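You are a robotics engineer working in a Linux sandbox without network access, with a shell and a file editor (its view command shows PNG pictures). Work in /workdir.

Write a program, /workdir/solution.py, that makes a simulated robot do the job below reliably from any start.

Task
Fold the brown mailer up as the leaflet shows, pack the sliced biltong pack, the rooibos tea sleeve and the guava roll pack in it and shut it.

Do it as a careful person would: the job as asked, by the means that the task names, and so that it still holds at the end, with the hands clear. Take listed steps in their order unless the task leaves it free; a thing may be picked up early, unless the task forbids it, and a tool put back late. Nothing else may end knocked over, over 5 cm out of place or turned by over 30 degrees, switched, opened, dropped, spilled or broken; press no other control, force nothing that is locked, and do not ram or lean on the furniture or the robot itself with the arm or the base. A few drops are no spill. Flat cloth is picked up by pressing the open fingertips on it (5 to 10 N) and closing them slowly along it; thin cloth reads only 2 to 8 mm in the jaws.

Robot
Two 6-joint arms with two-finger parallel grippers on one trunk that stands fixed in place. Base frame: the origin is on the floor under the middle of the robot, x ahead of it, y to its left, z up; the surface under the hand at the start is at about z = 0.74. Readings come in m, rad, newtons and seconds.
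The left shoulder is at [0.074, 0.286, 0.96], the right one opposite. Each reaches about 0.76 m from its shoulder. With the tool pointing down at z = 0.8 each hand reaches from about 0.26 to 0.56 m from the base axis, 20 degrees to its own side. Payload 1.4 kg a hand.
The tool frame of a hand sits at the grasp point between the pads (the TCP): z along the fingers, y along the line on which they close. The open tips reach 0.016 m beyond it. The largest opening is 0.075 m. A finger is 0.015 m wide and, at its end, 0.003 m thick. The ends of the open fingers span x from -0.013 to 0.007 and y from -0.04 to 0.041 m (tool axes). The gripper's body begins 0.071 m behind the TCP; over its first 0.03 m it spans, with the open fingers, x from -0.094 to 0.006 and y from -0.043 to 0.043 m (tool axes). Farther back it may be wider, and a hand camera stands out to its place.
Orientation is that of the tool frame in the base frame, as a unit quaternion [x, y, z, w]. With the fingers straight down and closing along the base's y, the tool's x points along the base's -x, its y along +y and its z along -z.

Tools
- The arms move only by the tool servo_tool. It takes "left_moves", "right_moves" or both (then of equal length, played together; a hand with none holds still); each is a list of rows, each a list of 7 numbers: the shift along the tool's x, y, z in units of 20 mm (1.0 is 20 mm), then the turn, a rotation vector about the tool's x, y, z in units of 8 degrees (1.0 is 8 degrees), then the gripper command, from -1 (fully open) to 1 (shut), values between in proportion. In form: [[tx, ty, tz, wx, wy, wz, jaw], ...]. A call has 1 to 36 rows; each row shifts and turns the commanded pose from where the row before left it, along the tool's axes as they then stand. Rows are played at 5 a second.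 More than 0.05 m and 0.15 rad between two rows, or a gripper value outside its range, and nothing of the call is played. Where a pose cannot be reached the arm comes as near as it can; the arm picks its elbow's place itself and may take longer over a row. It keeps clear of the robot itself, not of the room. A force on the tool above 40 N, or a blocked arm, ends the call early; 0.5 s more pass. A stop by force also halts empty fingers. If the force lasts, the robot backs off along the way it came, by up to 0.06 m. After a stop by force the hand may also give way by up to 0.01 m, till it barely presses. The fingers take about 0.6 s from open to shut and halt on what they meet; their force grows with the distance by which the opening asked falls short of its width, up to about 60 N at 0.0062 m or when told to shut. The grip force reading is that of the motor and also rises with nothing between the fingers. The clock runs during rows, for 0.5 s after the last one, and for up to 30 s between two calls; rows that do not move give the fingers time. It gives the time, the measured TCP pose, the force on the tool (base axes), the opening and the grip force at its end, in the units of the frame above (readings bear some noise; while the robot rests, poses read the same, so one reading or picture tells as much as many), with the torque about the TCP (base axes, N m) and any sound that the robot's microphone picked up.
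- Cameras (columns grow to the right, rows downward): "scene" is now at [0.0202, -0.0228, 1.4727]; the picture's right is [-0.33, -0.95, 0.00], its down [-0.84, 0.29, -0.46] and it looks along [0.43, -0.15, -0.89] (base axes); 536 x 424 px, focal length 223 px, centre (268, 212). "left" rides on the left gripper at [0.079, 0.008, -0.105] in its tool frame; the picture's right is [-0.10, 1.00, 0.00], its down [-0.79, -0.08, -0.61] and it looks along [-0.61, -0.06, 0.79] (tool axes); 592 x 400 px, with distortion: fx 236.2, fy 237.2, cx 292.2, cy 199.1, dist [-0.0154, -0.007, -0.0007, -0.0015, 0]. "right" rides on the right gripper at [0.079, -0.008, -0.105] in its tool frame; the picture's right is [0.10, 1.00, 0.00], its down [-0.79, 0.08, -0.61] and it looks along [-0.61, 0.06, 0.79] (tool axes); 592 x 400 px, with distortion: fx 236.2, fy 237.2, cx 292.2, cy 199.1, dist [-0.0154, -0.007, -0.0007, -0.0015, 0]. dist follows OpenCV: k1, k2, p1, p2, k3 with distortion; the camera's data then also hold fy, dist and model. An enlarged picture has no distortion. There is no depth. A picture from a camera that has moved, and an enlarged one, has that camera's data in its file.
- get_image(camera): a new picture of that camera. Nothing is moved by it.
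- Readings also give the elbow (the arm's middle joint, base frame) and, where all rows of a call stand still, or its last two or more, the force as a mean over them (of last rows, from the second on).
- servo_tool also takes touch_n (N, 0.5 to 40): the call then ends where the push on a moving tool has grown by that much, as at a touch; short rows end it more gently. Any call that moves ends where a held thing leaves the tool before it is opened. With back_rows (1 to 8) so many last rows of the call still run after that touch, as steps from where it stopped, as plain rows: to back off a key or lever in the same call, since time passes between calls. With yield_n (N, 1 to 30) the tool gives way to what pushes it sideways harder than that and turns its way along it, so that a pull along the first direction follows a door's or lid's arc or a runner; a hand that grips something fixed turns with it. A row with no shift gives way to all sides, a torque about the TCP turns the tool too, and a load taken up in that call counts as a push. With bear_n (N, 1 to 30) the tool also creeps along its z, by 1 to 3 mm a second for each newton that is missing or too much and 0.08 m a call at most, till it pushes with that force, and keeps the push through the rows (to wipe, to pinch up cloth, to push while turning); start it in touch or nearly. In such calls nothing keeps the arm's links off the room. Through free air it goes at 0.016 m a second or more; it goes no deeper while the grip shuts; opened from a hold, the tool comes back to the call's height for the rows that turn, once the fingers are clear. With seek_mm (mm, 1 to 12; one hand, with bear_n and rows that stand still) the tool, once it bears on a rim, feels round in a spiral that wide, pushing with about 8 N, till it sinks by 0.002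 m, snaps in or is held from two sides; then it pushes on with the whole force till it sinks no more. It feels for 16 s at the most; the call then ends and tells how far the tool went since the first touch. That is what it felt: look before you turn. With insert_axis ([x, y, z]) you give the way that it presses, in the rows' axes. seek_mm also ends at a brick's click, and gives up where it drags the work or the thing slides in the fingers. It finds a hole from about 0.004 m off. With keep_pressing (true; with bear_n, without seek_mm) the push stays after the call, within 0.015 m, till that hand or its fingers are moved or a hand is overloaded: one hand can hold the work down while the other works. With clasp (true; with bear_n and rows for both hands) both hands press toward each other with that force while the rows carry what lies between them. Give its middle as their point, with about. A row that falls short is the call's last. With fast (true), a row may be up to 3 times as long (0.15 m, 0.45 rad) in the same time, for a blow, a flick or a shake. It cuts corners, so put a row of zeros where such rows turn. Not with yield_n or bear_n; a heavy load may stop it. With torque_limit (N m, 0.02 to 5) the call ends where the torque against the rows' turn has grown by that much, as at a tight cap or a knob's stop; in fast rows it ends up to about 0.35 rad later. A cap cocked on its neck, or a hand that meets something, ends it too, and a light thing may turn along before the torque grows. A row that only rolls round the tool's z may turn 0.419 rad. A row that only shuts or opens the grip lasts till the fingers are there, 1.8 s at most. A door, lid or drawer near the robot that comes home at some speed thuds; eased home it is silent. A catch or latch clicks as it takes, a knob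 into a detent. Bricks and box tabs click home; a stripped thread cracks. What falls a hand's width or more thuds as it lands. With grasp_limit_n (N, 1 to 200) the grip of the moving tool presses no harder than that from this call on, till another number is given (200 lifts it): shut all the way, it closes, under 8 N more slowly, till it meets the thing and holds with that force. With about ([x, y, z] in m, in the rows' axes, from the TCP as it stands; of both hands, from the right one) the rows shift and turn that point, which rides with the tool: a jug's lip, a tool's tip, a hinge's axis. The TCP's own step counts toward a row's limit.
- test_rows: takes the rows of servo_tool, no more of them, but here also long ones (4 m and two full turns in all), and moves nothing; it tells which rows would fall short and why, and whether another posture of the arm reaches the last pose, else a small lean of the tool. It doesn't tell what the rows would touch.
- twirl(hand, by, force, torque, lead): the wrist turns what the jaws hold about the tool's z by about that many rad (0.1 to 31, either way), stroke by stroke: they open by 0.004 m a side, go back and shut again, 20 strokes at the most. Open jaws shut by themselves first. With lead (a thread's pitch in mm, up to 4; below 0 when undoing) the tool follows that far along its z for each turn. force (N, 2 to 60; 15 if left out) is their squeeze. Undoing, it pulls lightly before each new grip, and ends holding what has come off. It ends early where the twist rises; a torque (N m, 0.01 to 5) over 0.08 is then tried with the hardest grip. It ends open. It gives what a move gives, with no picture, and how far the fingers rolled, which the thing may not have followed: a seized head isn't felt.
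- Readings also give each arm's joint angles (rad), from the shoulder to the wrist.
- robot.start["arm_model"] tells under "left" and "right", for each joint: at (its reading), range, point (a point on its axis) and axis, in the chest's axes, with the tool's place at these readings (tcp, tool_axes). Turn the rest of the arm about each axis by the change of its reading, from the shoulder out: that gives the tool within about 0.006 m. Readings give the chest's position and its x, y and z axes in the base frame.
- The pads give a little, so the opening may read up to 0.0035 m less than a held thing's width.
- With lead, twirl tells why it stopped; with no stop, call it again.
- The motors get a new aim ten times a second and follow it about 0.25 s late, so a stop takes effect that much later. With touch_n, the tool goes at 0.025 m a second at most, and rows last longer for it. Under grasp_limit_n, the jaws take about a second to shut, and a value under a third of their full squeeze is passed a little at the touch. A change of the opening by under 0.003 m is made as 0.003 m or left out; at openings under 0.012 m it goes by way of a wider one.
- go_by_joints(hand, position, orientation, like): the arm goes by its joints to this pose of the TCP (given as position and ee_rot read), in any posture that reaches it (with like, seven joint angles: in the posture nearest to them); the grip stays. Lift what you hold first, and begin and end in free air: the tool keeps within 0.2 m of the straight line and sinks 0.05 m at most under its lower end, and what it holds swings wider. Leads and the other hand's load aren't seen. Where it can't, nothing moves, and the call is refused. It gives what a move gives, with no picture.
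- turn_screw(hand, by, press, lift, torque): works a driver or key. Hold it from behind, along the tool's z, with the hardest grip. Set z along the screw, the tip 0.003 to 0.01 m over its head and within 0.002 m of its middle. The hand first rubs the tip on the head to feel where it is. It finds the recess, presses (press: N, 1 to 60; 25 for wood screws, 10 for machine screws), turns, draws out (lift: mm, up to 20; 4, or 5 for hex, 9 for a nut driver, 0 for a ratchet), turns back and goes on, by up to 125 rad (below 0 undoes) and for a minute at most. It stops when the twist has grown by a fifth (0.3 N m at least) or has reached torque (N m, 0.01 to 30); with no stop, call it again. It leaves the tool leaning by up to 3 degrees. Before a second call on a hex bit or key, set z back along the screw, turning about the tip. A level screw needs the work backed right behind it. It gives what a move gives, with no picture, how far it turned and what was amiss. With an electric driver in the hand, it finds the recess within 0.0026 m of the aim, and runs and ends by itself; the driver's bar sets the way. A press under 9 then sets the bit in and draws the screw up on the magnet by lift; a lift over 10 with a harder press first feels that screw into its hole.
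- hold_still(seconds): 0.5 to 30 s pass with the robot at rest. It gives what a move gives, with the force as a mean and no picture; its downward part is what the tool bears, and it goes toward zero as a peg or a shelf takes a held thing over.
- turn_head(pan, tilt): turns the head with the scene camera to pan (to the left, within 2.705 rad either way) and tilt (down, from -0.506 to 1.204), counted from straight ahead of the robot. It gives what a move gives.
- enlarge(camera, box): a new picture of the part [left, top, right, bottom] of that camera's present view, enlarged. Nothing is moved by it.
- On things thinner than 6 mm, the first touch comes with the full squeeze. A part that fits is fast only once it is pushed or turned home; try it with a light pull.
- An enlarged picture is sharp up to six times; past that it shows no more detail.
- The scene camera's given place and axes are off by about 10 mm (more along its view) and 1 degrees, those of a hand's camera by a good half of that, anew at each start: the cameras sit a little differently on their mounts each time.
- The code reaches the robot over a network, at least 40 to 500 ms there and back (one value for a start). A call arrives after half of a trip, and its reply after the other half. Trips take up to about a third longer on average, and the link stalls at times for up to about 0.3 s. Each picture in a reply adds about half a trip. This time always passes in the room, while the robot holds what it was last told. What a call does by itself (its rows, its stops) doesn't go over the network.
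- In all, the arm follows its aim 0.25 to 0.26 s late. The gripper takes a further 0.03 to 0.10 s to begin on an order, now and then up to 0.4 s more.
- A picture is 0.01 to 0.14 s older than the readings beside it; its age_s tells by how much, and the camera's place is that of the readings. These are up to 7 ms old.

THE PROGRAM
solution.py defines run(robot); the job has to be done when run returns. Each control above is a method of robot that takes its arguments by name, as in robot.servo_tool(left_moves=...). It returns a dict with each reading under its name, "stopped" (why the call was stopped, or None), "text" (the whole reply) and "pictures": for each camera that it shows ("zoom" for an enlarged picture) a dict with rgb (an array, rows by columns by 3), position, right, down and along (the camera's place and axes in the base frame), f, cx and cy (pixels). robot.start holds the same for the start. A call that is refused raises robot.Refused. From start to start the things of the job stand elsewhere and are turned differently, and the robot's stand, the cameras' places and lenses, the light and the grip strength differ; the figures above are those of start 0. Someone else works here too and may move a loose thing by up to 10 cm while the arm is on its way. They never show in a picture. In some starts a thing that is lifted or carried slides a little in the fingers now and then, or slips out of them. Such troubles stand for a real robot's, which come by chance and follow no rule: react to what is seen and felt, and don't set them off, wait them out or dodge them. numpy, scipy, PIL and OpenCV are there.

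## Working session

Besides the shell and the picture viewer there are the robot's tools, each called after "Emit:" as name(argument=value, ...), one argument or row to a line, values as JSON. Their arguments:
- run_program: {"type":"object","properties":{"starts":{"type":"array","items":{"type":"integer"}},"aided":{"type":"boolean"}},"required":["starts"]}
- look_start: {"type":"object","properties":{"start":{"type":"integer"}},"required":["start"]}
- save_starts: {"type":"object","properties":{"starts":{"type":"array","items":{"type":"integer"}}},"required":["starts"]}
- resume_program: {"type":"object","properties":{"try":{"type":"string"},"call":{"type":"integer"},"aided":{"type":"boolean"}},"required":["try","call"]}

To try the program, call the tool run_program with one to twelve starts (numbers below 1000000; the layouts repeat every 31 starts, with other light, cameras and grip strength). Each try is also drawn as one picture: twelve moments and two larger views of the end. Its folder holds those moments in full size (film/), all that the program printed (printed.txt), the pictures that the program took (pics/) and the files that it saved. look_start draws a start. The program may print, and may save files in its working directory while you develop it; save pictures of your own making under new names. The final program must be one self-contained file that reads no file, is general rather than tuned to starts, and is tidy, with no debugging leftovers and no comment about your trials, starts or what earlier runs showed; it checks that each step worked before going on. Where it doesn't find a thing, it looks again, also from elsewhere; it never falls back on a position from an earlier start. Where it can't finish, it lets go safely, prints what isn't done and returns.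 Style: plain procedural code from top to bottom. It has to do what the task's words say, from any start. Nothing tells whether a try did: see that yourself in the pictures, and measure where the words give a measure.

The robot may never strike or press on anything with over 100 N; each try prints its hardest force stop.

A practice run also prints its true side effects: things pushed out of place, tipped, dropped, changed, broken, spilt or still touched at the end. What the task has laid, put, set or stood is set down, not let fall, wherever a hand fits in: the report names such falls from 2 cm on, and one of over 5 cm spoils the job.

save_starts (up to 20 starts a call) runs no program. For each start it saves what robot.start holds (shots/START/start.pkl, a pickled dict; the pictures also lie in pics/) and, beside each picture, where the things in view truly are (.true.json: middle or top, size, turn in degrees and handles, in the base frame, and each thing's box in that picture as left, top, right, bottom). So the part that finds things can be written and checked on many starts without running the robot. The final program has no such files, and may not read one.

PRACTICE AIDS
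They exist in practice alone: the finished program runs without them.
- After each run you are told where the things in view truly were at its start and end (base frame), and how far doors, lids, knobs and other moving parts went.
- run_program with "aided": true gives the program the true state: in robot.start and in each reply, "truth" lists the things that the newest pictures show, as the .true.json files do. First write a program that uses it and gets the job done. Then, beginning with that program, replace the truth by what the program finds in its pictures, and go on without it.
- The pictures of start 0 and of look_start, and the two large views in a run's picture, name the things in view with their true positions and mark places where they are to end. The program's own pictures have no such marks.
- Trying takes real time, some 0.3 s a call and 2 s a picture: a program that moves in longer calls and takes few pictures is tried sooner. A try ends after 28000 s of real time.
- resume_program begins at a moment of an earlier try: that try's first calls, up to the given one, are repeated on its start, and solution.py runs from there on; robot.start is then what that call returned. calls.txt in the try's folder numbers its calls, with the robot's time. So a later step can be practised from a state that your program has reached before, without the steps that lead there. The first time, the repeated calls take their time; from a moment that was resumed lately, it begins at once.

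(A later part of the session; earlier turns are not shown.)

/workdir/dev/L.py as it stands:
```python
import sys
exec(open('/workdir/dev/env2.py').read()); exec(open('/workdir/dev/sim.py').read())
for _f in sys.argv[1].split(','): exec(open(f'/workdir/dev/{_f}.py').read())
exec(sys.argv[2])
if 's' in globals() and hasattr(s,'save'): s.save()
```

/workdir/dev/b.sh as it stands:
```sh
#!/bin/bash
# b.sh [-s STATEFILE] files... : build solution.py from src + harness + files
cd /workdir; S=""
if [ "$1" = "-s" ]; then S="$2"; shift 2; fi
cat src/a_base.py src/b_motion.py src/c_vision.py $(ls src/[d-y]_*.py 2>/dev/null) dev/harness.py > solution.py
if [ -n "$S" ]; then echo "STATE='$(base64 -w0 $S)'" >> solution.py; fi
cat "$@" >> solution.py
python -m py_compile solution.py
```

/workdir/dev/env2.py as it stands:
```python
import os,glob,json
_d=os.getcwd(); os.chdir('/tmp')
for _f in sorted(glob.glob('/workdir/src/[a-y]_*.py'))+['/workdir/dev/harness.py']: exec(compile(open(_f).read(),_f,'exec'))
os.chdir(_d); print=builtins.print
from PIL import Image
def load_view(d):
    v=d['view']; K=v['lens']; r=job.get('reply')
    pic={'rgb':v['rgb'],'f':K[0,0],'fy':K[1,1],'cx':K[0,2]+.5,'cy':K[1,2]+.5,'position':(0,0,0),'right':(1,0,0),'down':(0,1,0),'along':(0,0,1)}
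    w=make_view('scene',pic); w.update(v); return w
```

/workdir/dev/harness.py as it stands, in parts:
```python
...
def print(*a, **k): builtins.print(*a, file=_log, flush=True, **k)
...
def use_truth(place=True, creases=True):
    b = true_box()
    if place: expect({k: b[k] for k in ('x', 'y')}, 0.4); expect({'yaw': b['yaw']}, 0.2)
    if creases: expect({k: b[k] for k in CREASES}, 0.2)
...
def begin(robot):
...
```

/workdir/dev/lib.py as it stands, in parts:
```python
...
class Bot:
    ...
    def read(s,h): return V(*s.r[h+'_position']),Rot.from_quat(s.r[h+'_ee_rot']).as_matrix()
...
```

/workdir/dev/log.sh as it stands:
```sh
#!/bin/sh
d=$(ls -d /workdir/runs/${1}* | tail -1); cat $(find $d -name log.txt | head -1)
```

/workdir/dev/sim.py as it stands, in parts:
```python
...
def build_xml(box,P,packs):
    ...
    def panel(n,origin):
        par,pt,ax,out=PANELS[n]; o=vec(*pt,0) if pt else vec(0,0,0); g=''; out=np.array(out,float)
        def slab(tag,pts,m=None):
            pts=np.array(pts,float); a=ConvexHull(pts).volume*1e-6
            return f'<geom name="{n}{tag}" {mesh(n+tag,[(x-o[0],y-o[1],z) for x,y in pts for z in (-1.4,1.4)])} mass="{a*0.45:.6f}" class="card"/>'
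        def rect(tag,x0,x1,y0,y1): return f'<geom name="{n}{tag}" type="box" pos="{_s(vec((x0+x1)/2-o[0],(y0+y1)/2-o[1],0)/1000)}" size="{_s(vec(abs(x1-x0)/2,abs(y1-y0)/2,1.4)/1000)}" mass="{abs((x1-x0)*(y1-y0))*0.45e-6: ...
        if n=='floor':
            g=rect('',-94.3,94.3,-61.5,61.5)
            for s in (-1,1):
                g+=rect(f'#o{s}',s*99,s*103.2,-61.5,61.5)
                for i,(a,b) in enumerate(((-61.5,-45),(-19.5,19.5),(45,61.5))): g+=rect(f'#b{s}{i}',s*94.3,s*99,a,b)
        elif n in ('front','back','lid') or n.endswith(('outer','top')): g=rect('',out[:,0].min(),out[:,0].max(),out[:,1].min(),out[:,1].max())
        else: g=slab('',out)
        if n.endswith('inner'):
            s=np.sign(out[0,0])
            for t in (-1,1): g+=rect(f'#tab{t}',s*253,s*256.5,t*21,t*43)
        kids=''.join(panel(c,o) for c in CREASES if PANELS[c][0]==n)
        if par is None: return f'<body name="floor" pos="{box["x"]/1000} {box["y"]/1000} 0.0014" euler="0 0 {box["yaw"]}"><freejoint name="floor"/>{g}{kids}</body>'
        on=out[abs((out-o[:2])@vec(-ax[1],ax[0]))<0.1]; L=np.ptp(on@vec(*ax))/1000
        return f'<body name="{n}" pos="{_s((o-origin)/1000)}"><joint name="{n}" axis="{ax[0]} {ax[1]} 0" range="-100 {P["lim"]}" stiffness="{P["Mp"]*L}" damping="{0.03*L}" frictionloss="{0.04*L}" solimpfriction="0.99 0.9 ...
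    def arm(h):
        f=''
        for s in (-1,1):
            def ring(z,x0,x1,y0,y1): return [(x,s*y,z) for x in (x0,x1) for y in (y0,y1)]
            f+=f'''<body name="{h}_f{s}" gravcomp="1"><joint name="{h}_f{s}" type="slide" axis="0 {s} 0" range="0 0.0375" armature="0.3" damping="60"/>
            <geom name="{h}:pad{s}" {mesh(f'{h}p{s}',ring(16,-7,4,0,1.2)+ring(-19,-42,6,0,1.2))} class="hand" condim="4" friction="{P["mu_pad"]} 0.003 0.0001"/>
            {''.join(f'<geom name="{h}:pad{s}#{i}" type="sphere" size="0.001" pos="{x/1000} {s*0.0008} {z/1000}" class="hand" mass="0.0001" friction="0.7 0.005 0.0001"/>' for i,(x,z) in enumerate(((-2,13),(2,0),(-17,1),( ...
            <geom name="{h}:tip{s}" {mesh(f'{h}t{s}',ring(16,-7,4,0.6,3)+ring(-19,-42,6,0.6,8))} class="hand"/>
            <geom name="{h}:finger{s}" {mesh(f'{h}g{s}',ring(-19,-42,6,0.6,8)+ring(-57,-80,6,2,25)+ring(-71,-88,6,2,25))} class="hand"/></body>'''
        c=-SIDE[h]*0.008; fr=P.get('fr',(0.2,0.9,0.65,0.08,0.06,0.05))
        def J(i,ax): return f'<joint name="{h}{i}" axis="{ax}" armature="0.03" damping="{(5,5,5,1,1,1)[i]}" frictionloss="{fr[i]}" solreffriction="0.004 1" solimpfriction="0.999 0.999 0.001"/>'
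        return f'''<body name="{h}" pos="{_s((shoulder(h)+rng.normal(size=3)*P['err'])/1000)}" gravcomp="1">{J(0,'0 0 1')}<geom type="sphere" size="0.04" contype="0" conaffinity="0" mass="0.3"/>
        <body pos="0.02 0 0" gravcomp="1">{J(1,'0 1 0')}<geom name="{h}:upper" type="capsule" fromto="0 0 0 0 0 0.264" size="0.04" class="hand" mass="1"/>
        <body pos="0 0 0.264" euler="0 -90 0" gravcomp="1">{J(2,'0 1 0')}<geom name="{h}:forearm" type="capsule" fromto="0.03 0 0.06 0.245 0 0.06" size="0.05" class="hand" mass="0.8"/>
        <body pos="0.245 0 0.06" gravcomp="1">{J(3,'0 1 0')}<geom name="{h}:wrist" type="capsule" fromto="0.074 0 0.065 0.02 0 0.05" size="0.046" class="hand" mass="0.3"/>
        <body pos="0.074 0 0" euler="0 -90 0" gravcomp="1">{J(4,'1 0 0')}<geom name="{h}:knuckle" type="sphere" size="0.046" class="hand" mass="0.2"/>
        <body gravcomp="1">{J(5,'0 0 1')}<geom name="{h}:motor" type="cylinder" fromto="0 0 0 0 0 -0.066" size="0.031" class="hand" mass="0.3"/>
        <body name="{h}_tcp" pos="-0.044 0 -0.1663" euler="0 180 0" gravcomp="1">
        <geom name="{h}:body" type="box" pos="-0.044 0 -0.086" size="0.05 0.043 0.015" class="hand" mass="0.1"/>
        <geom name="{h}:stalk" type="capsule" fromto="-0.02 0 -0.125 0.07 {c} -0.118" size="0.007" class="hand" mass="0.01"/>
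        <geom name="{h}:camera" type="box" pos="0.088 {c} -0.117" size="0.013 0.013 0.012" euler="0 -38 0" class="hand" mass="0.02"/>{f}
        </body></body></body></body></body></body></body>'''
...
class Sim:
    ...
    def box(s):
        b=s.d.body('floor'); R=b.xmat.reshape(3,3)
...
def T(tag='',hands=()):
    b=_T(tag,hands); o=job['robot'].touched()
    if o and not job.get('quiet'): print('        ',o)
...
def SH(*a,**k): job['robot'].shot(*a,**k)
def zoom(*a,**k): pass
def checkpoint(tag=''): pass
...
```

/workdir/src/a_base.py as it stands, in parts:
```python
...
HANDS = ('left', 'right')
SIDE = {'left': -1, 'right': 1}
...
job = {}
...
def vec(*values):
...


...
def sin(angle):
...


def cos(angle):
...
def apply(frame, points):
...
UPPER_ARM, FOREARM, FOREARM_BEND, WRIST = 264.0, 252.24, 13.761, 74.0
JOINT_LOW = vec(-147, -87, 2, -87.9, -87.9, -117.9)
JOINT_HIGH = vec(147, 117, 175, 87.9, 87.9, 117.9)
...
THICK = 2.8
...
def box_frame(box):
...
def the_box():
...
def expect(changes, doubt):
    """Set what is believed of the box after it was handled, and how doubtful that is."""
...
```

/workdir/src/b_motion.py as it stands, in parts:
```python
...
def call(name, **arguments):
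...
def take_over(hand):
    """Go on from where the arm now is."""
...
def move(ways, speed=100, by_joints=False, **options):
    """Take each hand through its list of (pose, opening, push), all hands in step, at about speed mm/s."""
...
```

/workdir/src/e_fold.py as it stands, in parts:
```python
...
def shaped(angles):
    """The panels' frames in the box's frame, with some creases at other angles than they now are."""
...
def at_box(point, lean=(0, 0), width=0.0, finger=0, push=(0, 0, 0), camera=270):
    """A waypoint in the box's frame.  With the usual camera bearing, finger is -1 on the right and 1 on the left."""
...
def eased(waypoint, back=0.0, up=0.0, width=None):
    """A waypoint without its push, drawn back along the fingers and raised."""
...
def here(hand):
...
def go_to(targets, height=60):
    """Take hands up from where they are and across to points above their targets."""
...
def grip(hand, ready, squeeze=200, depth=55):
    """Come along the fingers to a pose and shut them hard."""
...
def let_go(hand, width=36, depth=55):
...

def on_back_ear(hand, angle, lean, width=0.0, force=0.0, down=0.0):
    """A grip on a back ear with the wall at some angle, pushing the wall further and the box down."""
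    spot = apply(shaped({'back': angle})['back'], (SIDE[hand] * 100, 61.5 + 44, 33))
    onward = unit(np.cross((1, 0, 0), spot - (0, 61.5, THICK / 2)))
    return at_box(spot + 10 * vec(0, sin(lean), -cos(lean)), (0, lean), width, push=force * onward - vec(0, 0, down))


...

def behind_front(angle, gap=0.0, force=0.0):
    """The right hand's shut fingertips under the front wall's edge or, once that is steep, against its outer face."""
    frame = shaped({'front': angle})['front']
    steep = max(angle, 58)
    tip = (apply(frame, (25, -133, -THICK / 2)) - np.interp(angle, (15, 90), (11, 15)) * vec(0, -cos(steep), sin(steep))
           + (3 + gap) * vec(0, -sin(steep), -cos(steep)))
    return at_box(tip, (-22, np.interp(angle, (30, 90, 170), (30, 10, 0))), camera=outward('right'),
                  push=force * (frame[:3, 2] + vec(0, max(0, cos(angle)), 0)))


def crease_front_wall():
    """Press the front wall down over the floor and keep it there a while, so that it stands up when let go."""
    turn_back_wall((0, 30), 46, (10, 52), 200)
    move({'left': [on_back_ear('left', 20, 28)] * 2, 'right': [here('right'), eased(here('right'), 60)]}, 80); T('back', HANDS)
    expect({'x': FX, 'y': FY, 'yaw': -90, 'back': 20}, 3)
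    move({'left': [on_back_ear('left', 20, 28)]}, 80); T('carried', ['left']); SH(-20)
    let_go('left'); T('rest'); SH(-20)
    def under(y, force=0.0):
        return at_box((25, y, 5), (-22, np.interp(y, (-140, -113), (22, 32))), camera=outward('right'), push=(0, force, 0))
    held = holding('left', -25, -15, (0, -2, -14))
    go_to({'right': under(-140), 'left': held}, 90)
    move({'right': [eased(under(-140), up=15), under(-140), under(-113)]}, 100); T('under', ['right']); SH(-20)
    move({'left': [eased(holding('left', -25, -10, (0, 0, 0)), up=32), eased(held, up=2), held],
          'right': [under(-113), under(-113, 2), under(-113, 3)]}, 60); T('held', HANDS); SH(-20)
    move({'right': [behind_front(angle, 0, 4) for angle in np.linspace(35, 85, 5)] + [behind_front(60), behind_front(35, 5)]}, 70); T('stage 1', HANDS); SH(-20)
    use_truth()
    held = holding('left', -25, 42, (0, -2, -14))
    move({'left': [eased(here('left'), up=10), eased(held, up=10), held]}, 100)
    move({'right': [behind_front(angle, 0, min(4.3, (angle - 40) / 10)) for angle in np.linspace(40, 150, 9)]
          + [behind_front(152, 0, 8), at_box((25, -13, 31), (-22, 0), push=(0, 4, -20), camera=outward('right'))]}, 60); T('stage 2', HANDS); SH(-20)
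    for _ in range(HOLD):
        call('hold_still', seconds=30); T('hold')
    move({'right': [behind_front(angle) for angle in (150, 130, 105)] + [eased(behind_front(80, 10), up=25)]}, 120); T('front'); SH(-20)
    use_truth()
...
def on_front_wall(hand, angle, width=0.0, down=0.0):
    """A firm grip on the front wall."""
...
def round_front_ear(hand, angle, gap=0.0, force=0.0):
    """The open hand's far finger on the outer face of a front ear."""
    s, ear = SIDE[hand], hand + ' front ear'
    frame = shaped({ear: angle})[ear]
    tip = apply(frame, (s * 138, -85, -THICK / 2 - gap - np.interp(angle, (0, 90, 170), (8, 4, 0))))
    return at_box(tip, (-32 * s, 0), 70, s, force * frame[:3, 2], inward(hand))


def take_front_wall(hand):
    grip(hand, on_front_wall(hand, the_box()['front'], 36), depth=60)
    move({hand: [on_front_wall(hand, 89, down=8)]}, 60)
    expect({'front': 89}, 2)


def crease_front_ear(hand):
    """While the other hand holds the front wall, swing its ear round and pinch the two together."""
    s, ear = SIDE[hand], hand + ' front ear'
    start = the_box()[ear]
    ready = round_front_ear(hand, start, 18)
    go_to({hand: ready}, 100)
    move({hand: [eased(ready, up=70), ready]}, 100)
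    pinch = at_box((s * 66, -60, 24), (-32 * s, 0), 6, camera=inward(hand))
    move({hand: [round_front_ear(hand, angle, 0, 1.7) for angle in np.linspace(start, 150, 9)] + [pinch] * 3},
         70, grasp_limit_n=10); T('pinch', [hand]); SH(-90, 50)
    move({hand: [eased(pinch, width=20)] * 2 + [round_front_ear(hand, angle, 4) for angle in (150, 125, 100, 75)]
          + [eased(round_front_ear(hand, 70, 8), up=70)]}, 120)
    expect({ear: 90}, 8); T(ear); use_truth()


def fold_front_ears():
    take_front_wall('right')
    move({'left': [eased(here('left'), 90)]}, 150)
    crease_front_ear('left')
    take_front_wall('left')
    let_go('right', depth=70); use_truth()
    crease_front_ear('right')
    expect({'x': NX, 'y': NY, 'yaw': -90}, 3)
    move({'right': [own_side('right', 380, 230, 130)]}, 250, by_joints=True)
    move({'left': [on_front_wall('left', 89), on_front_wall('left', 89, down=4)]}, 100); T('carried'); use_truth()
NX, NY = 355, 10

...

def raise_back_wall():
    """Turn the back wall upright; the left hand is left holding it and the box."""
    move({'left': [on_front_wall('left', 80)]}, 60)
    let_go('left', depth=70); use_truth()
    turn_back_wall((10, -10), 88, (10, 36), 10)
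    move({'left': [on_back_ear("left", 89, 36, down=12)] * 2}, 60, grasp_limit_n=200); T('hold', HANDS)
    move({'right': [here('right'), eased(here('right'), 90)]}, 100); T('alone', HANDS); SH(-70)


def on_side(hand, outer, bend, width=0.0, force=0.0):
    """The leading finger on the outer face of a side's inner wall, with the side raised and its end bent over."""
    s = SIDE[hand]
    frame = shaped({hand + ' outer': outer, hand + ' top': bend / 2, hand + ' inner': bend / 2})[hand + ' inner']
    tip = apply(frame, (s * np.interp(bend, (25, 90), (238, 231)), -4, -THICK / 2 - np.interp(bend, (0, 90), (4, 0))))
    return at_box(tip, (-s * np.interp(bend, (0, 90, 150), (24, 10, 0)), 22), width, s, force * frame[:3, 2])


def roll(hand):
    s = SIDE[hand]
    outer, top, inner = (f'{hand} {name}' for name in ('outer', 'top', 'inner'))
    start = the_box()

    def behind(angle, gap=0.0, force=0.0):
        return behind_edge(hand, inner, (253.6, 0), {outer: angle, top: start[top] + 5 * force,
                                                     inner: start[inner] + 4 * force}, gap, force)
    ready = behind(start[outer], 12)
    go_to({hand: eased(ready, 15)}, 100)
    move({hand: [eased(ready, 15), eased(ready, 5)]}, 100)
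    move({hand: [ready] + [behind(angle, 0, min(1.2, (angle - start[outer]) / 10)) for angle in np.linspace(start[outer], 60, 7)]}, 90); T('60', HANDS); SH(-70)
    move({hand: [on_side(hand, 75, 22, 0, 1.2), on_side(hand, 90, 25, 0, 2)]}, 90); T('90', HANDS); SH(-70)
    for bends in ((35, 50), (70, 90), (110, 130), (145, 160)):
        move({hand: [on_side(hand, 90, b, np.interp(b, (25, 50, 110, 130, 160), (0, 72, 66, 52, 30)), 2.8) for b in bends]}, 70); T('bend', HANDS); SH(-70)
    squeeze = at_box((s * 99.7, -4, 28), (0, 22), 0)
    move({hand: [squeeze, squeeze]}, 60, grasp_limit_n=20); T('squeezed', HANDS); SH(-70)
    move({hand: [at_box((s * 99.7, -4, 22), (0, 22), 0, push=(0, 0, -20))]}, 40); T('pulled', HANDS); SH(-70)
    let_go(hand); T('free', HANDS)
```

```bash
cd /workdir && python - <<'E'
p='src/e_fold.py'; s=open(p).read()
a=s.index("def on_back_ear("); b=s.index("def behind_front(")
s=s[:a]+'''def on_back_ear(hand, angle, slant, width=0.0, moment=0.0, down=0.0):
    """A firm grip on a back ear with the wall at some angle; the fingers lean by that angle less the slant."""
    lean = angle - slant
    spot = apply(shaped({'back': angle})['back'], (SIDE[hand] * 100, 61.5 + 38, 29))
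    frame, width, push = at_box(spot + 12 * vec(0, sin(lean), -cos(lean)), (0, lean), width, push=(0, 0, -down))
    push[3:] = box_frame(the_box())[:3, 0] * (moment + down * (spot[1] - 61.5) / 1000)
    return frame, width, push


def turn_back_wall(hand, slant, end, down=(0, 0)):
    start = the_box()['back']
    move({hand: [on_back_ear(hand, start + (end - start) * part, slant, 0, min(0.3, part), np.interp(part, (0, 1), down))
                 for part in np.linspace(0, 1, 6)[1:]]}, 60)
    expect({'back': end}, 2); T('turned', HANDS); SH(-70)


'''+s[b:]
s=s.replace('''    turn_back_wall((0, 30), 46, (10, 52), 200)
    move({'left': [on_back_ear('left', 20, 28)] * 2, 'right': [here('right'), eased(here('right'), 60)]}, 80); T('back', HANDS)
''','''    held = at_box((0, 25, THICK), (-20, 25), push=(0, 0, -14))
    go_to({'right': held}, 100)
    move({'right': [eased(held, up=15), eased(held, up=2), held]}, 100)
    grip('left', on_back_ear('left', 0, -8, 36))
    turn_back_wall('left', -8, 46)
    move({'left': [on_back_ear('left', 20, -8)] * 2, 'right': [held, eased(held, 60)]}, 80); T('back', HANDS)
''').replace("on_back_ear('left', 20, 28)","on_back_ear('left', 20, -8)")
a=s.index("def raise_back_wall("); b=s.index("def on_side(")
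s=s[:a]+'''def raise_back_wall():
    """Turn the back wall upright hand over hand by its ears; the left hand is left holding it and the box."""
    start = the_box()['back']
    grip('right', on_back_ear('right', start, start + 2, 36))
    turn_back_wall('right', start + 2, 52, (0, 6)); use_truth()
    let_go('left', depth=70); T('left off'); use_truth()
    grip('left', on_back_ear('left', 52, 53, 36))
    let_go('right')
    turn_back_wall('left', 53, 90, (6, 12))


'''+s[b:]
a=s.index("    pinch = at_box((s * 66"); b=s.index("    expect({ear: 90}, 8); T(ear); use_truth()\n\n\ndef fold_front")
s=s[:a]+'''    move({hand: [round_front_ear(hand, angle, 0, 1.7) for angle in np.linspace(start, 158, 10)]}, 70); T('swept', HANDS); SH(-90, 50)
    move({hand: [round_front_ear(hand, angle, 4) for angle in (145, 125, 100, 75)]
          + [eased(round_front_ear(hand, 70, 8), up=70)]}, 120)
'''+s[b:]
s=s.replace("(s * 138, -85,","(s * 142, -85,").replace("on_front_wall(hand, 89, down=8)","on_front_wall(hand, 91, down=12)").replace("expect({'front': 89}, 2)","expect({'front': 90}, 2)")
s=s.replace("[on_front_wall('left', 89), on_front_wall('left', 89, down=4)]","[on_front_wall('left', 91, down=2), on_front_wall('left', 91, down=8)]")
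open(p,'w').write(s)
E
sed -i 's/ 0.003 0.0001/ 0.008 0.0001/; s/frictionloss="{0.04\*L}"/frictionloss="{0.12*L}"/' dev/sim.py
cat > dev/h5.py <<'E'
def run(robot):
    begin(robot); use_truth()
    fold_front_ears(); checkpoint('ears')
    raise_back_wall(); checkpoint('back'); zoom((0,-30,30),90)
E
dev/b.sh -s runs/035_start29/state067.pkl dev/h5.py
```

```text
(no output)
```

Emit:
resume_program(
  try="035_start29",
  call=67,
  aided=true,
)

```text
start 29: the program ran to its end; ended at 243 s after 27 calls; force stops 0; side effects: home parcel left back ear is still touched; picture: runs/038_start29/film.png
truly, at the start (base frame, m): brown mailer middle [0.405, -0.014, 0.741], turned -89.0 degrees; sliced biltong pack middle [0.619, 0.365, 0.748], turned -82.0 degrees; brown mailer inside top [0.409, -0.014, 0.743], turned -89.0 degrees; rooibos tea sleeve middle [0.627, -0.298, 0.749], turned 152.0 degrees; guava roll pack middle [0.371, -0.407, 0.748], turned -63.0 degrees; brown mailer left front ear middle [0.306, 0.111, 0.741], turned to -0.0 degrees (shut 90.0, open 0.0); brown mailer left outer wall middle [0.402, 0.126, 0.741], turned to 0.0 degrees (shut 90.0, open 0.0); brown mailer left wall top middle [0.401, 0.165, 0.741], turned to 0.0 degrees (shut 90.0, open 0.0); brown mailer right front ear middle [0.312, -0.144, 0.741], turned to -0.0 degrees (shut 90.0, open 0.0); brown mailer front wall middle [0.308, -0.017, 0.741], turned to 0.0 degrees (shut 90.0, open 0.0); brown mailer left inner wall middle [0.4, 0.205, 0.741], turned to 0.0 degrees (shut 90.0, open 0.0); brown mailer right outer wall middle [0.409, -0.154, 0.741], turned to -0.0 degrees (shut 90.0, open 0.0); brown mailer right wall top middle [0.41, -0.194,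 0.741], turned to 0.0 degrees (shut 90.0, open 0.0); brown mailer left back ear middle [0.499, 0.116, 0.741], turned to 0.0 degrees (shut 90.0, open 0.0); brown mailer right inner wall middle [0.411, -0.233, 0.741], turned to 0.0 degrees (shut 90.0, open 0.0); brown mailer back wall middle [0.504, -0.012, 0.741], turned to -0.0 degrees (shut 90.0, open 0.0)
truly, at the end (base frame, m): brown mailer middle [0.363, 0.008, 0.741], turned -88.0 degrees; sliced biltong pack middle [0.619, 0.365, 0.748], turned -82.0 degrees; brown mailer inside top [0.366, 0.008, 0.743], turned -88.0 degrees; rooibos tea sleeve middle [0.627, -0.298, 0.749], turned 152.0 degrees; guava roll pack middle [0.371, -0.407, 0.748], turned -63.0 degrees; brown mailer left back ear middle [0.414, 0.109, 0.786], turned to 90.1 degrees (shut 90.0, open 0.0); brown mailer right back ear middle [0.421, -0.09, 0.786], turned to 90.1 degrees (shut 90.0, open 0.0); brown mailer left front ear middle [0.325, 0.11, 0.777], turned to 82.8 degrees (shut 90.0, open 0.0); brown mailer left outer wall middle [0.358, 0.148, 0.742], turned to 0.5 degrees (shut 90.0, open 0.0); brown mailer right front ear middle [0.331, -0.096, 0.777], turned to 84.7 degrees (shut 90.0, open 0.0); brown mailer left wall top middle [0.357, 0.187, 0.743], turned to 13.5 degrees (shut 90.0, open 0.0); brown mailer right lid wing middle [0.494, -0.107, 0.857], turned to 0.0 degrees (shut 90.0, open 0.0); brown mailer right outer wall middle [0.367, -0.132, 0.742], turned to 0.0 degrees (shut 90.0, open 0.0); brown mailer back wall middle [0.442, 0.01, 0.773], turned to 60.2 degrees (shut 90.0, open 0.0); brown mailer left inner wall middle [0.355, 0.225, 0.754], turned to 2.3 degrees (shut 90.0, open 0.0); brown mailer left lid wing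 middle [0.487, 0.131, 0.857], turned to 0.0 degrees (shut 90.0, open 0.0)
truly, parts that move: brown mailer left front ear turns from 90 (shut) to 0 (open) degrees: -0 at the start, -44.9 to 161.8 on the way, 82.8 at the end; brown mailer left outer wall turns from 90 (shut) to 0 (open) degrees: 0 at the start, 0 to 0.5 on the way, 0.5 at the end; brown mailer left wall top turns from 90 (shut) to 0 (open) degrees: 0 at the start, 0 to 13.5 on the way, 13.5 at the end; brown mailer right front ear turns from 90 (shut) to 0 (open) degrees: -0 at the start, -44.9 to 166 on the way, 84.7 at the end; brown mailer front wall turns from 90 (shut) to 0 (open) degrees: 0 at the start, 0 to 96.7 on the way, 89.2 at the end; brown mailer left inner wall turns from 90 (shut) to 0 (open) degrees: 0 at the start, 0 to 2.3 on the way, 2.3 at the end; brown mailer right outer wall turns from 90 (shut) to 0 (open) degrees: -0 at the start, -0 to -0 on the way, 0 at the end; brown mailer right wall top turns from 90 (shut) to 0 (open) degrees: 0 at the start, 0 to 10.7 on the way, 10.7 at the end
```

```bash
cd /workdir && dev/log.sh 038
```

```text
[69] pinched (465,28,-88.4) front=95 back=13 Lt=14 Li=2 Lfe=-45 Lbe=90 Rt=11 Ri=4 Rfe=-45 Rbe=90 | r tip[ 44.3 -56.8  36.1] e[-0.6  0.5  2.3] F[ 0.6 -0.7  1.7] w2.1
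[74] swept (465,28,-88.1) front=90 back=13 Lt=14 Li=2 Lfe=162 Lbe=90 Rt=11 Ri=4 Rfe=-45 Rbe=90 | l tip[-59.7 -82.7  26.6] e[ 2.4 -4.1  1.6] F[-0.4  3.7 -1.1] w69.9 | r tip[ 46.7 -60.2  35.7] e[2.  0.7 1.7] F[ 0.1 -0.1 12.3] w2.1
[75] left front ear (465,28,-88.1) front=90 back=13 Lt=14 Li=2 Lfe=83 Lbe=90 Rt=11 Ri=4 Rfe=-45 Rbe=90
[77] pinched (465,28,-88.1) front=90 back=13 Lt=14 Li=2 Lfe=83 Lbe=90 Rt=11 Ri=4 Rfe=-45 Rbe=90 | l tip[-44.4 -62.   36.6] e[ 0.6 -0.9  2.6] F[-2.  -1.  -0.4] w2.1
[82] swept (465,28,-88.1) front=90 back=13 Lt=14 Li=2 Lfe=83 Lbe=90 Rt=11 Ri=4 Rfe=166 Rbe=90 | l tip[-46.7 -62.4  34.6] e[-1.6 -1.7  0.7] F[-1.3 -2.8 13.5] w2.1 | r tip[ 62.9 -84.7  24.9] e[ 1.1 -5.8  0. ] F[ 0.8  3.1 -0.9] w70.2
[83] right front ear (465,28,-88.1) front=90 back=13 Lt=14 Li=2 Lfe=83 Lbe=90 Rt=11 Ri=4 Rfe=85 Rbe=90
[85] carried (364,9,-89.5) front=89 back=12 Lt=14 Li=2 Lfe=83 Lbe=90 Rt=11 Ri=4 Rfe=85 Rbe=90
== checkpoint 85 ears t=224
  IK [86] right -6.9 [ 23.6  69.5  26.3  94.8   1.6 -22.7]
  IK [87] right -4.9 [ 23.6  71.6  26.3  92.8   1.6 -22.7]
[87] pinched (364,9,-89.1) front=89 back=10 Lt=14 Li=2 Lfe=83 Lbe=90 Rt=11 Ri=4 Rfe=85 Rbe=93 | r tip[103.3 100.9  38.2] e[ 2.8  8.8 12.3] F[-0.5  8.6  7.5] w1.8
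[88] turned (364,9,-89.1) front=89 back=29 Lt=14 Li=2 Lfe=83 Lbe=90 Rt=11 Ri=4 Rfe=85 Rbe=88 | l tip[-45.9 -63.6  36.1] e[1.2 5.1 2.1] F[-0.8  2.7  8.1] w2.1 | r tip[ 71.1 144.1 139.3] e[-27.9  71.4  95.2] F[ 2.4  0.7 17.6] w1.8
[89] left off (362,8,-88.6) front=89 back=23 Lt=14 Li=2 Lfe=83 Lbe=90 Rt=11 Ri=4 Rfe=85 Rbe=92
[91] pinched (362,8,-88.3) front=89 back=23 Lt=14 Li=2 Lfe=83 Lbe=91 Rt=11 Ri=4 Rfe=85 Rbe=92 | l tip[-99.3  60.7  39.4] e[ 0.4 -1.9  2.2] F[-1.4 -0.4  1.6] w2.1
[93] turned (362,8,-88.1) front=89 back=60 Lt=14 Li=2 Lfe=83 Lbe=90 Rt=11 Ri=4 Rfe=85 Rbe=90 | l tip[-98.6  35.7  29.9] e[ 1.  -4.8  0.2] F[-0.7 -1.5 12.6] w2.1 | r tip[98.  36.6 85.3] e[-1.8  1.   1.8] F[-0.3  1.5 -1.1] w35.6
== checkpoint 93 back t=243
```

```bash
cd /workdir && sed -i 's/JOINT_LOW = vec(-147, -87, 2,/JOINT_LOW = vec(-147, -87, 32,/' src/a_base.py && python - <<'E'
p='src/e_fold.py'; s=open(p).read()
s=s.replace("NX, NY = 355, 10","NX, NY = 330, 0")
s=s.replace("""    grip('right', on_back_ear('right', start, start + 2, 36))
    turn_back_wall('right', start + 2, 52, (0, 6)); use_truth()""","""    grip('right', on_back_ear('right', start, start, 36))
    turn_back_wall('right', start, 49, (0, 6)); use_truth()""").replace("on_back_ear('left', 52, 53, 36)","on_back_ear('left', the_box()['back'], 53, 36)")
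s=s.replace("np.linspace(start, 158, 10)","np.linspace(start, 165, 10)")
s=s.replace("[on_front_wall('left', 91, down=2), on_front_wall('left', 91, down=8)]","[on_front_wall('left', 91), on_front_wall('left', 91), on_front_wall('left', 91, down=8)]")
open(p,'w').write(s)
E
python dev/L.py g2 "
s=local(x=335,y=0,yaw=-90,sets={'front':90,'back':12,'left front ear':85,'right front ear':85,'left back ear':90,'right back ear':90,'left top':13,'left inner':3,'right top':12,'right inner':3}); HOLD=0; job['quiet']=1
expect({'back':12},1); take_front_wall('left'); use_truth(); job['quiet']=0; raise_back_wall(); use_truth(); roll('right')" | cut -c1-290
```

```text
[2] pinched (336,-1,-90.0) tilt(8, 9) front=82 back=9 Lt=13 Li=3 Lfe=85 Lbe=90 Rt=12 Ri=3 Rfe=85 Rbe=90 | l tip[-45.8 -60.9  33.2] e[-0.1 -0.1 -0.8] F[-3.4 -3.1  1.9] w3.1
[5] pinched (326,15,-90.4) front=92 back=9 Lt=13 Li=3 Lfe=85 Lbe=90 Rt=12 Ri=3 Rfe=85 Rbe=90 | r tip[100.1  93.8  21.9] e[-2.7 -2.2 -2.5] F[-1.1  1.2  1.4] w3.1
         Louter>Lfrontear:3 L:pad>front:59 Router>Rfrontear:4 R:pad>Rbackear:58
[6] turned (326,16,-90.6) front=92 back=46 Lt=13 Li=3 Lfe=85 Lbe=90 Rt=12 Ri=3 Rfe=85 Rbe=89 | l tip[-47.4 -61.   15.7] e[-17.4 -10.2 -17.7] F[1.  0.5 4.5] w3.1 | r tip[100.2  75.2  37.6] e[-2.7  0.7 -2.2] F[-4.1  5.9  0.7] w3.1
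         floor>Lfrontear:0 Louter>Lfrontear:3 L:pad>front:59 Router>Rfrontear:3 R:pad>Rbackear:58
[7] left off (325,15,-91.3) front=91 back=45 Lt=13 Li=3 Lfe=85 Lbe=90 Rt=12 Ri=3 Rfe=85 Rbe=89
         Louter>Lfrontear:2 L:pad>front:13 Router>Rfrontear:2 R:pad>Rbackear:58
[9] pinched (321,15,-91.4) front=90 back=42 Lt=13 Li=3 Lfe=85 Lbe=90 Rt=12 Ri=3 Rfe=85 Rbe=89 | l tip[-100.    67.7   34.7] e[ 0.6 -1.8 -2.2] F[0.5 1.5 1.6] w3.1
         L:pad>Lbackear:59 R:pad>Rbackear:58
[11] turned (320,15,-91.0) front=90 back=85 Lt=13 Li=3 Lfe=85 Lbe=90 Rt=12 Ri=3 Rfe=85 Rbe=90 | l tip[-100.1   43.8   29.7] e[-0.2 -0.5 -0.1] F[2.5 4.1 9.8] w3.1 | r tip[101.7  45.7  83.3] e[-0.5 -0.   0.9] F[-3.1  3.7 -1.2] w36.0
         L:pad>Lbackear:59 R:camera>front:0 R:pad>Rbackear:12
[14] 60 (320,15,-91.2) front=89 back=85 Lt=13 Li=3 Lfe=85 Lbe=90 Ro=54 Rt=25 Ri=12 Rfe=87 Rbe=90 | l tip[-100.    43.8   29.2] e[-0.3 -0.9 -0.6] F[1.7 3.1 9.3] w3.1 | r tip[150.6   2.  127.4] e[0.2 0.8 0.7] F[ 4.6 -5.   0.3] w-0.0
         L:pad>Lbackear:59 Router>Rfrontear:0 R:body>flap:0 R:finger>Rwing:2 R:tip>Rinner:3
[15] 90 (319,16,-91.5) front=89 back=85 Lt=13 Li=3 Lfe=85 Lbe=91 Ro=85 Rt=24 Ri=12 Rfe=89 Rbe=90 | l tip[-99.9  43.8  29.2] e[-0.4 -1.  -0.6] F[1.5 3.  9.3] w3.1 | r tip[ 80.9   0.8 134.2] e[-2.2  2.6  1.3] F[ 5.3 -3.6  0.8] w-0.0
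         L:pad>Lbackear:59 Router>Rfrontear:0 R:tip>Rinner:2
[16] bend (319,16,-91.3) front=90 back=85 Lt=13 Li=3 Lfe=85 Lbe=90 Ro=90 Rt=30 Ri=20 Rfe=90 Rbe=90 | l tip[-100.    43.8   29.1] e[-0.6 -1.2 -0.7] F[1.5 2.9 9.2] w3.1 | r tip[ 92.8  -0.1 109. ] e[-4.6  0.3  2.1] F[ 0.9 -1.1  5.8] w72.0
         L:pad>Lbackear:59 Router>Rfrontear:1 R:tip>Rinner:3
[17] bend (320,16,-91.1) front=90 back=85 Lt=13 Li=3 Lfe=85 Lbe=90 Ro=88 Rt=61 Ri=29 Rfe=89 Rbe=90 | l tip[-100.1   43.8   29. ] e[-0.7 -1.2 -0.8] F[1.5 2.9 9.2] w3.1 | r tip[80.  -1.  76.5] e[-4.4  0.8  1.4] F[ 3.9 -3.3  3.9] w68.0
         L:pad>Lbackear:59 Router>Rbackear:1 Router>Rfrontear:1 R:pad>Rinner:3 R:tip>Rinner:3
[18] bend (320,15,-91.0) front=90 back=85 Lt=13 Li=3 Lfe=85 Lbe=90 Ro=86 Rt=84 Ri=46 Rfe=89 Rbe=89 | l tip[-100.1   43.7   28.9] e[-0.7 -1.3 -0.9] F[1.4 2.9 9.2] w3.1 | r tip[87.  -1.9 47.7] e[1.  1.  1.4] F[ 3.9 -3.3  4.6] w52.1
         L:pad>Lbackear:59 Rbackear>Rinner:10 Rfrontear>Rinner:3 Router>Rbackear:0 Router>Rfrontear:0 R:pad>Rinner:5
[19] bend (321,15,-90.4) front=90 back=85 Lt=13 Li=3 Lfe=85 Lbe=89 Ro=88 Rt=89 Ri=67 Rfe=89 Rbe=89 | l tip[-100.3   43.7   28.9] e[-0.7 -1.4 -0.9] F[1.5 2.8 9.2] w3.1 | r tip[91.8 -2.  34.3] e[-1.6  3.1  3. ] F[-3.2 -0.4  6.2] w30.1
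         L:pad>Lbackear:59 Rbackear>Rinner:2 Rfrontear>Rinner:3 Router>Rbackear:0 Router>Rfrontear:0 R:pad>Rinner:4 R:pad>Router:2
[20] squeezed (321,15,-90.2) front=90 back=85 Lt=13 Li=3 Lfe=85 Lbe=89 Ro=89 Rt=79 Ri=102 Rfe=90 Rbe=89 | l tip[-100.3   43.7   28.8] e[-0.7 -1.5 -1. ] F[1.5 2.7 9.2] w3.1 | r tip[100.5  -2.4  33.2] e[1.2 3.2 5.1] F[-1.9  2.7  2.6] w9.7
         floor>Rinner:20 L:pad>Lbackear:59 Rbackear>Rinner:1 Rfrontear>Rinner:4 Router>Rbackear:0 Router>Rfrontear:2 R:pad>Rinner:22 R:pad>Router:21
[21] pulled (321,15,-90.2) front=90 back=85 Lt=13 Li=3 Lfe=85 Lbe=89 Ro=90 Rt=100 Ri=81 Rfe=90 Rbe=90 | l tip[-100.3   43.7   28.8] e[-0.7 -1.6 -1. ] F[1.5 2.8 9.1] w3.1 | r tip[100.2  -2.1  29.8] e[0.9 3.3 7.7] F[ 1.3 -1.9 29.7] w9.7
         L:pad>Lbackear:59 Rbackear>Rinner:1 Rfrontear>Rinner:1 Router>Rfrontear:0 R:pad>Rinner:19 R:pad>Router:21
[22] free (321,13,-89.7) front=90 back=85 Lt=13 Li=3 Lfe=85 Lbe=88 Ro=52 Rt=58 Ri=59 Rfe=88 Rbe=90 | l tip[-100.5   43.7   28.7] e[-0.1 -2.1 -1.1] F[1.6 2.4 9.2] w3.1 | r tip[100.3   0.9  81.1] e[ 2.4 26.8  7.4] F[ 1.6  6.9 -5. ] w36.0
         floor>Rinner:33 L:pad>Lbackear:59 Rbackear>Rinner:5 Rfrontear>Rinner:8 Router>Rbackear:0 Router>Rfrontear:1 R:camera>plate:24 R:pad>Rinner:19 R:pad>Router:21 R:pad>Rtop:2 R:tip>Rinner:2
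```

View /workdir/pics/m.png

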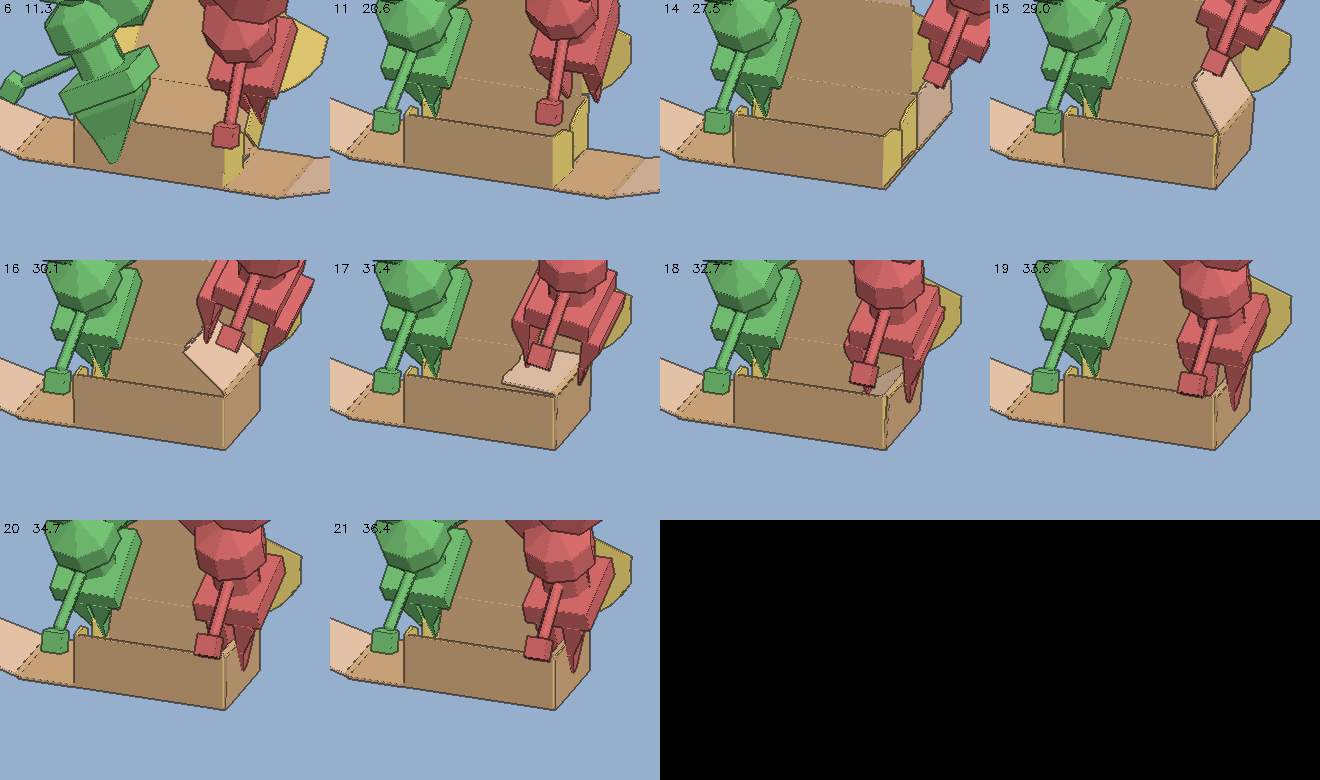

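```bash
cd /workdir && python - <<'E'
p='src/e_fold.py'; s=open(p).read()
s=s.replace("NX, NY = 330, 0","NX, NY = 340, 0")
s=s.replace("    let_go(hand); T('free', HANDS)","    move({hand: [eased(here(hand), width=30)] * 2 + [at_box((s * 99.7, -4, 90), (0, 14), 30)]}, 100); T('free', HANDS)")
open(p,'w').write(s)
E
cat > dev/h5.py <<'E'
def run(robot):
    begin(robot); use_truth()
    fold_front_ears(); checkpoint('ears')
    raise_back_wall(); use_truth(); checkpoint('back')
    roll('right'); checkpoint('roll'); zoom((60,-20,40),50)
E
dev/b.sh -s runs/035_start29/state067.pkl dev/h5.py
```

```text
(no output)
```

Emit:
resume_program(
  try="035_start29",
  call=67,
  aided=true,
)

```text
start 29: the program ran to its end; ended at 263 s after 38 calls; force stops 0; side effects: home parcel left back ear is still touched; home parcel right inner is still touched; home parcel lid is still touched; home parcel left dust is still touched; picture: runs/039_start29/film.png
truly, at the start (base frame, m): brown mailer middle [0.405, -0.014, 0.741], turned -89.0 degrees; sliced biltong pack middle [0.619, 0.365, 0.748], turned -82.0 degrees; brown mailer inside top [0.409, -0.014, 0.743], turned -89.0 degrees; rooibos tea sleeve middle [0.627, -0.298, 0.749], turned 152.0 degrees; guava roll pack middle [0.371, -0.407, 0.748], turned -63.0 degrees; brown mailer left front ear middle [0.306, 0.111, 0.741], turned to -0.0 degrees (shut 90.0, open 0.0); brown mailer left outer wall middle [0.402, 0.126, 0.741], turned to 0.0 degrees (shut 90.0, open 0.0); brown mailer left wall top middle [0.401, 0.165, 0.741], turned to 0.0 degrees (shut 90.0, open 0.0); brown mailer right front ear middle [0.312, -0.144, 0.741], turned to -0.0 degrees (shut 90.0, open 0.0); brown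 mailer front wall middle [0.308, -0.017, 0.741], turned to 0.0 degrees (shut 90.0, open 0.0); brown mailer left inner wall middle [0.4, 0.205, 0.741], turned to 0.0 degrees (shut 90.0, open 0.0); brown mailer right outer wall middle [0.409, -0.154, 0.741], turned to -0.0 degrees (shut 90.0, open 0.0); brown mailer right wall top middle [0.41, -0.194, 0.741], turned to 0.0 degrees (shut 90.0, open 0.0); brown mailer left back ear middle [0.499, 0.116, 0.741], turned to 0.0 degrees (shut 90.0, open 0.0); brown mailer right inner wall middle [0.411, -0.233, 0.741], turned to 0.0 degrees (shut 90.0, open 0.0); brown mailer back wall middle [0.504, -0.012, 0.741], turned to -0.0 degrees (shut 90.0, open 0.0)
truly, at the end (base frame, m): brown mailer middle [0.35, -0.008, 0.742], turned -90.0 degrees; sliced biltong pack middle [0.619, 0.365, 0.748], turned -82.0 degrees; brown mailer inside top [0.354, -0.008, 0.744], turned -90.0 degrees; rooibos tea sleeve middle [0.627, -0.298, 0.749], turned 152.0 degrees; guava roll pack middle [0.371, -0.407, 0.748], turned -63.0 degrees; brown mailer left back ear middle [0.384, 0.092, 0.777], turned to 90.1 degrees (shut 90.0, open 0.0); brown mailer right inner wall middle [0.35, -0.1, 0.824], turned to 41.3 degrees (shut 90.0, open 0.0); brown mailer right wall top middle [0.35, -0.137, 0.813], turned to 58.2 degrees (shut 90.0, open 0.0); brown mailer left front ear middle [0.315, 0.093, 0.777], turned to 88.1 degrees (shut 90.0, open 0.0); brown mailer left outer wall middle [0.35, 0.132, 0.742], turned to 0.6 degrees (shut 90.0, open 0.0); brown mailer right front ear middle [0.316, -0.109, 0.778], turned to 87.5 degrees (shut 90.0, open 0.0); brown mailer right outer wall middle [0.35, -0.125, 0.776], turned to 67.3 degrees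 (shut 90.0, open 0.0); brown mailer right back ear middle [0.384, -0.108, 0.778], turned to 89.4 degrees (shut 90.0, open 0.0); brown mailer right lid wing middle [0.419, -0.126, 0.875], turned to -0.4 degrees (shut 90.0, open 0.0); brown mailer left wall top middle [0.35, 0.172, 0.743], turned to 13.5 degrees (shut 90.0, open 0.0); brown mailer left lid wing middle [0.419, 0.112, 0.874], turned to -0.4 degrees (shut 90.0, open 0.0)
truly, parts that move: brown mailer left front ear turns from 90 (shut) to 0 (open) degrees: -0 at the start, -56.2 to 172 on the way, 88.1 at the end; brown mailer left outer wall turns from 90 (shut) to 0 (open) degrees: 0 at the start, 0 to 0.6 on the way, 0.6 at the end; brown mailer left wall top turns from 90 (shut) to 0 (open) degrees: 0 at the start, 0 to 13.5 on the way, 13.5 at the end; brown mailer right front ear turns from 90 (shut) to 0 (open) degrees: -0 at the start, -44.9 to 170.1 on the way, 87.5 at the end; brown mailer front wall turns from 90 (shut) to 0 (open) degrees: 0 at the start, 0 to 96.7 on the way, 88.5 at the end; brown mailer left inner wall turns from 90 (shut) to 0 (open) degrees: 0 at the start, 0 to 2.3 on the way, 2.3 at the end; brown mailer right outer wall turns from 90 (shut) to 0 (open) degrees: -0 at the start, -0 to 90.3 on the way, 67.3 at the end; brown mailer right wall top turns from 90 (shut) to 0 (open) degrees: 0 at the start, 0 to 98.2 on the way, 58.2 at the end
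```

```bash
cd /workdir && dev/log.sh 039 | tail -n +7
```

```text
[85] carried (349,-5,-90.1) front=88 back=12 Lt=14 Li=2 Lfe=88 Lbe=90 Rt=11 Ri=4 Rfe=87 Rbe=90
== checkpoint 85 ears t=225
[87] pinched (349,-5,-90.1) front=89 back=12 Lt=14 Li=2 Lfe=88 Lbe=90 Rt=11 Ri=4 Rfe=87 Rbe=89 | r tip[98.6 93.3 28.3] e[-1.2  0.6  2.5] F[-0.6  0.9  1. ] w2.1
[88] turned (349,-5,-90.1) front=88 back=48 Lt=14 Li=2 Lfe=88 Lbe=90 Rt=11 Ri=4 Rfe=87 Rbe=90 | l tip[-45.4 -63.4  37.8] e[4.5 6.  3.8] F[ 0.3  0.9 10.9] w2.1 | r tip[100.1  67.2  37.9] e[ 0.2 -4.4 -1.5] F[0.6 0.3 6.2] w2.1
[89] left off (349,-5,-90.1) front=88 back=48 Lt=14 Li=2 Lfe=88 Lbe=90 Rt=11 Ri=4 Rfe=87 Rbe=90
[91] pinched (349,-5,-90.1) front=88 back=48 Lt=14 Li=2 Lfe=88 Lbe=90 Rt=11 Ri=4 Rfe=87 Rbe=90 | l tip[-98.4  65.2  44.1] e[1.6 0.4 7.1] F[-0.2 -0.4  2.7] w2.1
[93] turned (350,-6,-89.8) front=88 back=89 lid=-6 Lt=14 Li=2 Lfe=88 Lbe=90 Rt=11 Ri=4 Rfe=87 Rbe=90 | l tip[-99.2  33.6  34.5] e[ 1.5 -5.6  4.7] F[-0.8 -2.5 16.7] w2.1 | r tip[100.1  38.   83.3] e[ 1.   0.7 -0.4] F[-1.7  1.9 -0.6] w35.9
== checkpoint 93 back t=243
[96] 60 (350,-6,-89.8) front=88 back=89 lid=-6 Lt=14 Li=2 Lfe=88 Lbe=90 Ro=51 Rt=27 Ri=13 Rfe=87 Rbe=90 | l tip[-99.3  33.7  34.4] e[ 1.4 -5.5  4.6] F[-0.2 -2.  13.3] w2.1 | r tip[151.5  -1.6 128.9] e[ 1.1 -1.8  2.1] F[ 2.1 -0.2 -1. ] w0.0
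[97] 90 (350,-6,-89.8) front=88 back=89 lid=-6 Lt=14 Li=2 Lfe=88 Lbe=90 Ro=84 Rt=24 Ri=11 Rfe=89 Rbe=90 | l tip[-99.3  33.8  34.4] e[ 1.4 -5.5  4.6] F[-1.  -0.6 12.8] w2.1 | r tip[ 80.7  -4.3 133.3] e[-1.4 -0.4  0.5] F[ 1.7 -1.5  1.7] w0.0
[98] bend (350,-6,-89.8) front=88 back=89 lid=-6 Lt=14 Li=2 Lfe=88 Lbe=90 Ro=90 Rt=33 Ri=16 Rfe=90 Rbe=90 | l tip[-99.3  33.9  34.3] e[ 1.4 -5.4  4.5] F[-1.4 -1.6 13.8] w2.1 | r tip[ 88.6  -1.6 111. ] e[-7.8  0.2  3.8] F[0.7 0.3 3.2] w71.8
[99] bend (350,-6,-89.8) front=88 back=89 lid=-6 Lt=14 Li=2 Lfe=88 Lbe=90 Ro=88 Rt=71 Ri=17 Rfe=89 Rbe=90 | l tip[-99.3  33.9  34.3] e[ 1.4 -5.4  4.5] F[-1.1 -1.5 12.1] w2.1 | r tip[81.8 -2.5 75.7] e[-1.9  0.1  0.5] F[ 0.8 -0.1  2.3] w68.9
[100] bend (350,-6,-89.8) front=88 back=89 lid=-6 Lt=14 Li=2 Lfe=88 Lbe=90 Ro=87 Rt=82 Ri=51 Rfe=89 Rbe=89 | l tip[-99.4  33.8  34.3] e[ 1.4 -5.4  4.5] F[-1.2 -1.8 12.3] w2.1 | r tip[89.7 -3.1 44.8] e[ 4.2  0.4 -1.5] F[1.7 0.1 1.3] w52.0
[101] bend (350,-7,-89.5) front=88 back=90 lid=-6 Lt=14 Li=2 Lfe=88 Lbe=90 Ro=89 Rt=98 Ri=62 Rfe=90 Rbe=90 | l tip[-99.9  34.4  34.3] e[ 1.6 -5.4  4.5] F[-0.8 -1.5 12.4] w2.1 | r tip[97.1 -1.5 31.8] e[4.3 2.8 0.5] F[-1.1  0.7  2.4] w29.9
[102] squeezed (351,-7,-89.1) front=88 back=90 lid=-6 Lt=14 Li=2 Lfe=88 Lbe=90 Ro=89 Rt=93 Ri=71 Rfe=90 Rbe=90 | l tip[-99.7  34.1  34.3] e[ 1.7 -5.3  4.5] F[-1.1 -0.9 10.2] w2.1 | r tip[95.5 -2.9 30.6] e[-2.8  2.9  2.4] F[ 0.3 -1.2  4.5] w21.3
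[103] pulled (351,-7,-89.1) front=88 back=90 lid=-6 Lt=14 Li=2 Lfe=88 Lbe=90 Ro=89 Rt=91 Ri=74 Rfe=90 Rbe=90 | l tip[-99.7  34.3  34.1] e[ 1.7 -5.1  4.3] F[-0.1 -0.9 11.4] w2.1 | r tip[98.3 -5.2 28. ] e[-0.2  0.8  6. ] F[ 4.  -4.3 28.3] w20.8
[104] free (350,-8,-90.0) front=88 back=90 lid=-6 Lt=14 Li=2 Lfe=88 Lbe=90 Ro=68 Rt=58 Ri=41 Rfe=88 Rbe=89 | l tip[-99.9  34.   34.3] e[ 2.9 -4.9  4.5] F[ 0.1 -1.5 11.2] w2.1 | r tip[98.8 -4.7 86.8] e[ 1.1 -1.2 -3.3] F[ 0.7 -1.  -0.9] w29.9
== checkpoint 104 roll t=263
```

```bash
cd /workdir && cat > dev/h5.py <<'E'
def run(robot):
    begin(robot); use_truth(); hand='right'; s=1
    for h in HANDS: 
        w=job[h]['width']
    take_over('right'); job['right']['width']=30
    for f in (20,30,45,200):
        squeeze = at_box((s * 99.7, -4, 28), (0, 22), 0)
        move({hand: [squeeze]*4}, 60, grasp_limit_n=f); T(f'squeezed {f}', [hand]); print(job['reply']['right_gripper_force'])
    print(job['reply']['text'])
    zoom((90,-10,30),40); call('get_image',camera='left'); call('get_image',camera='right')
    move({hand: [eased(here(hand), width=30)] * 4}, 100); T('free', HANDS)
E
dev/b.sh -s runs/039_start29/state093.pkl dev/h5.py
```

```text
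(no output)
```

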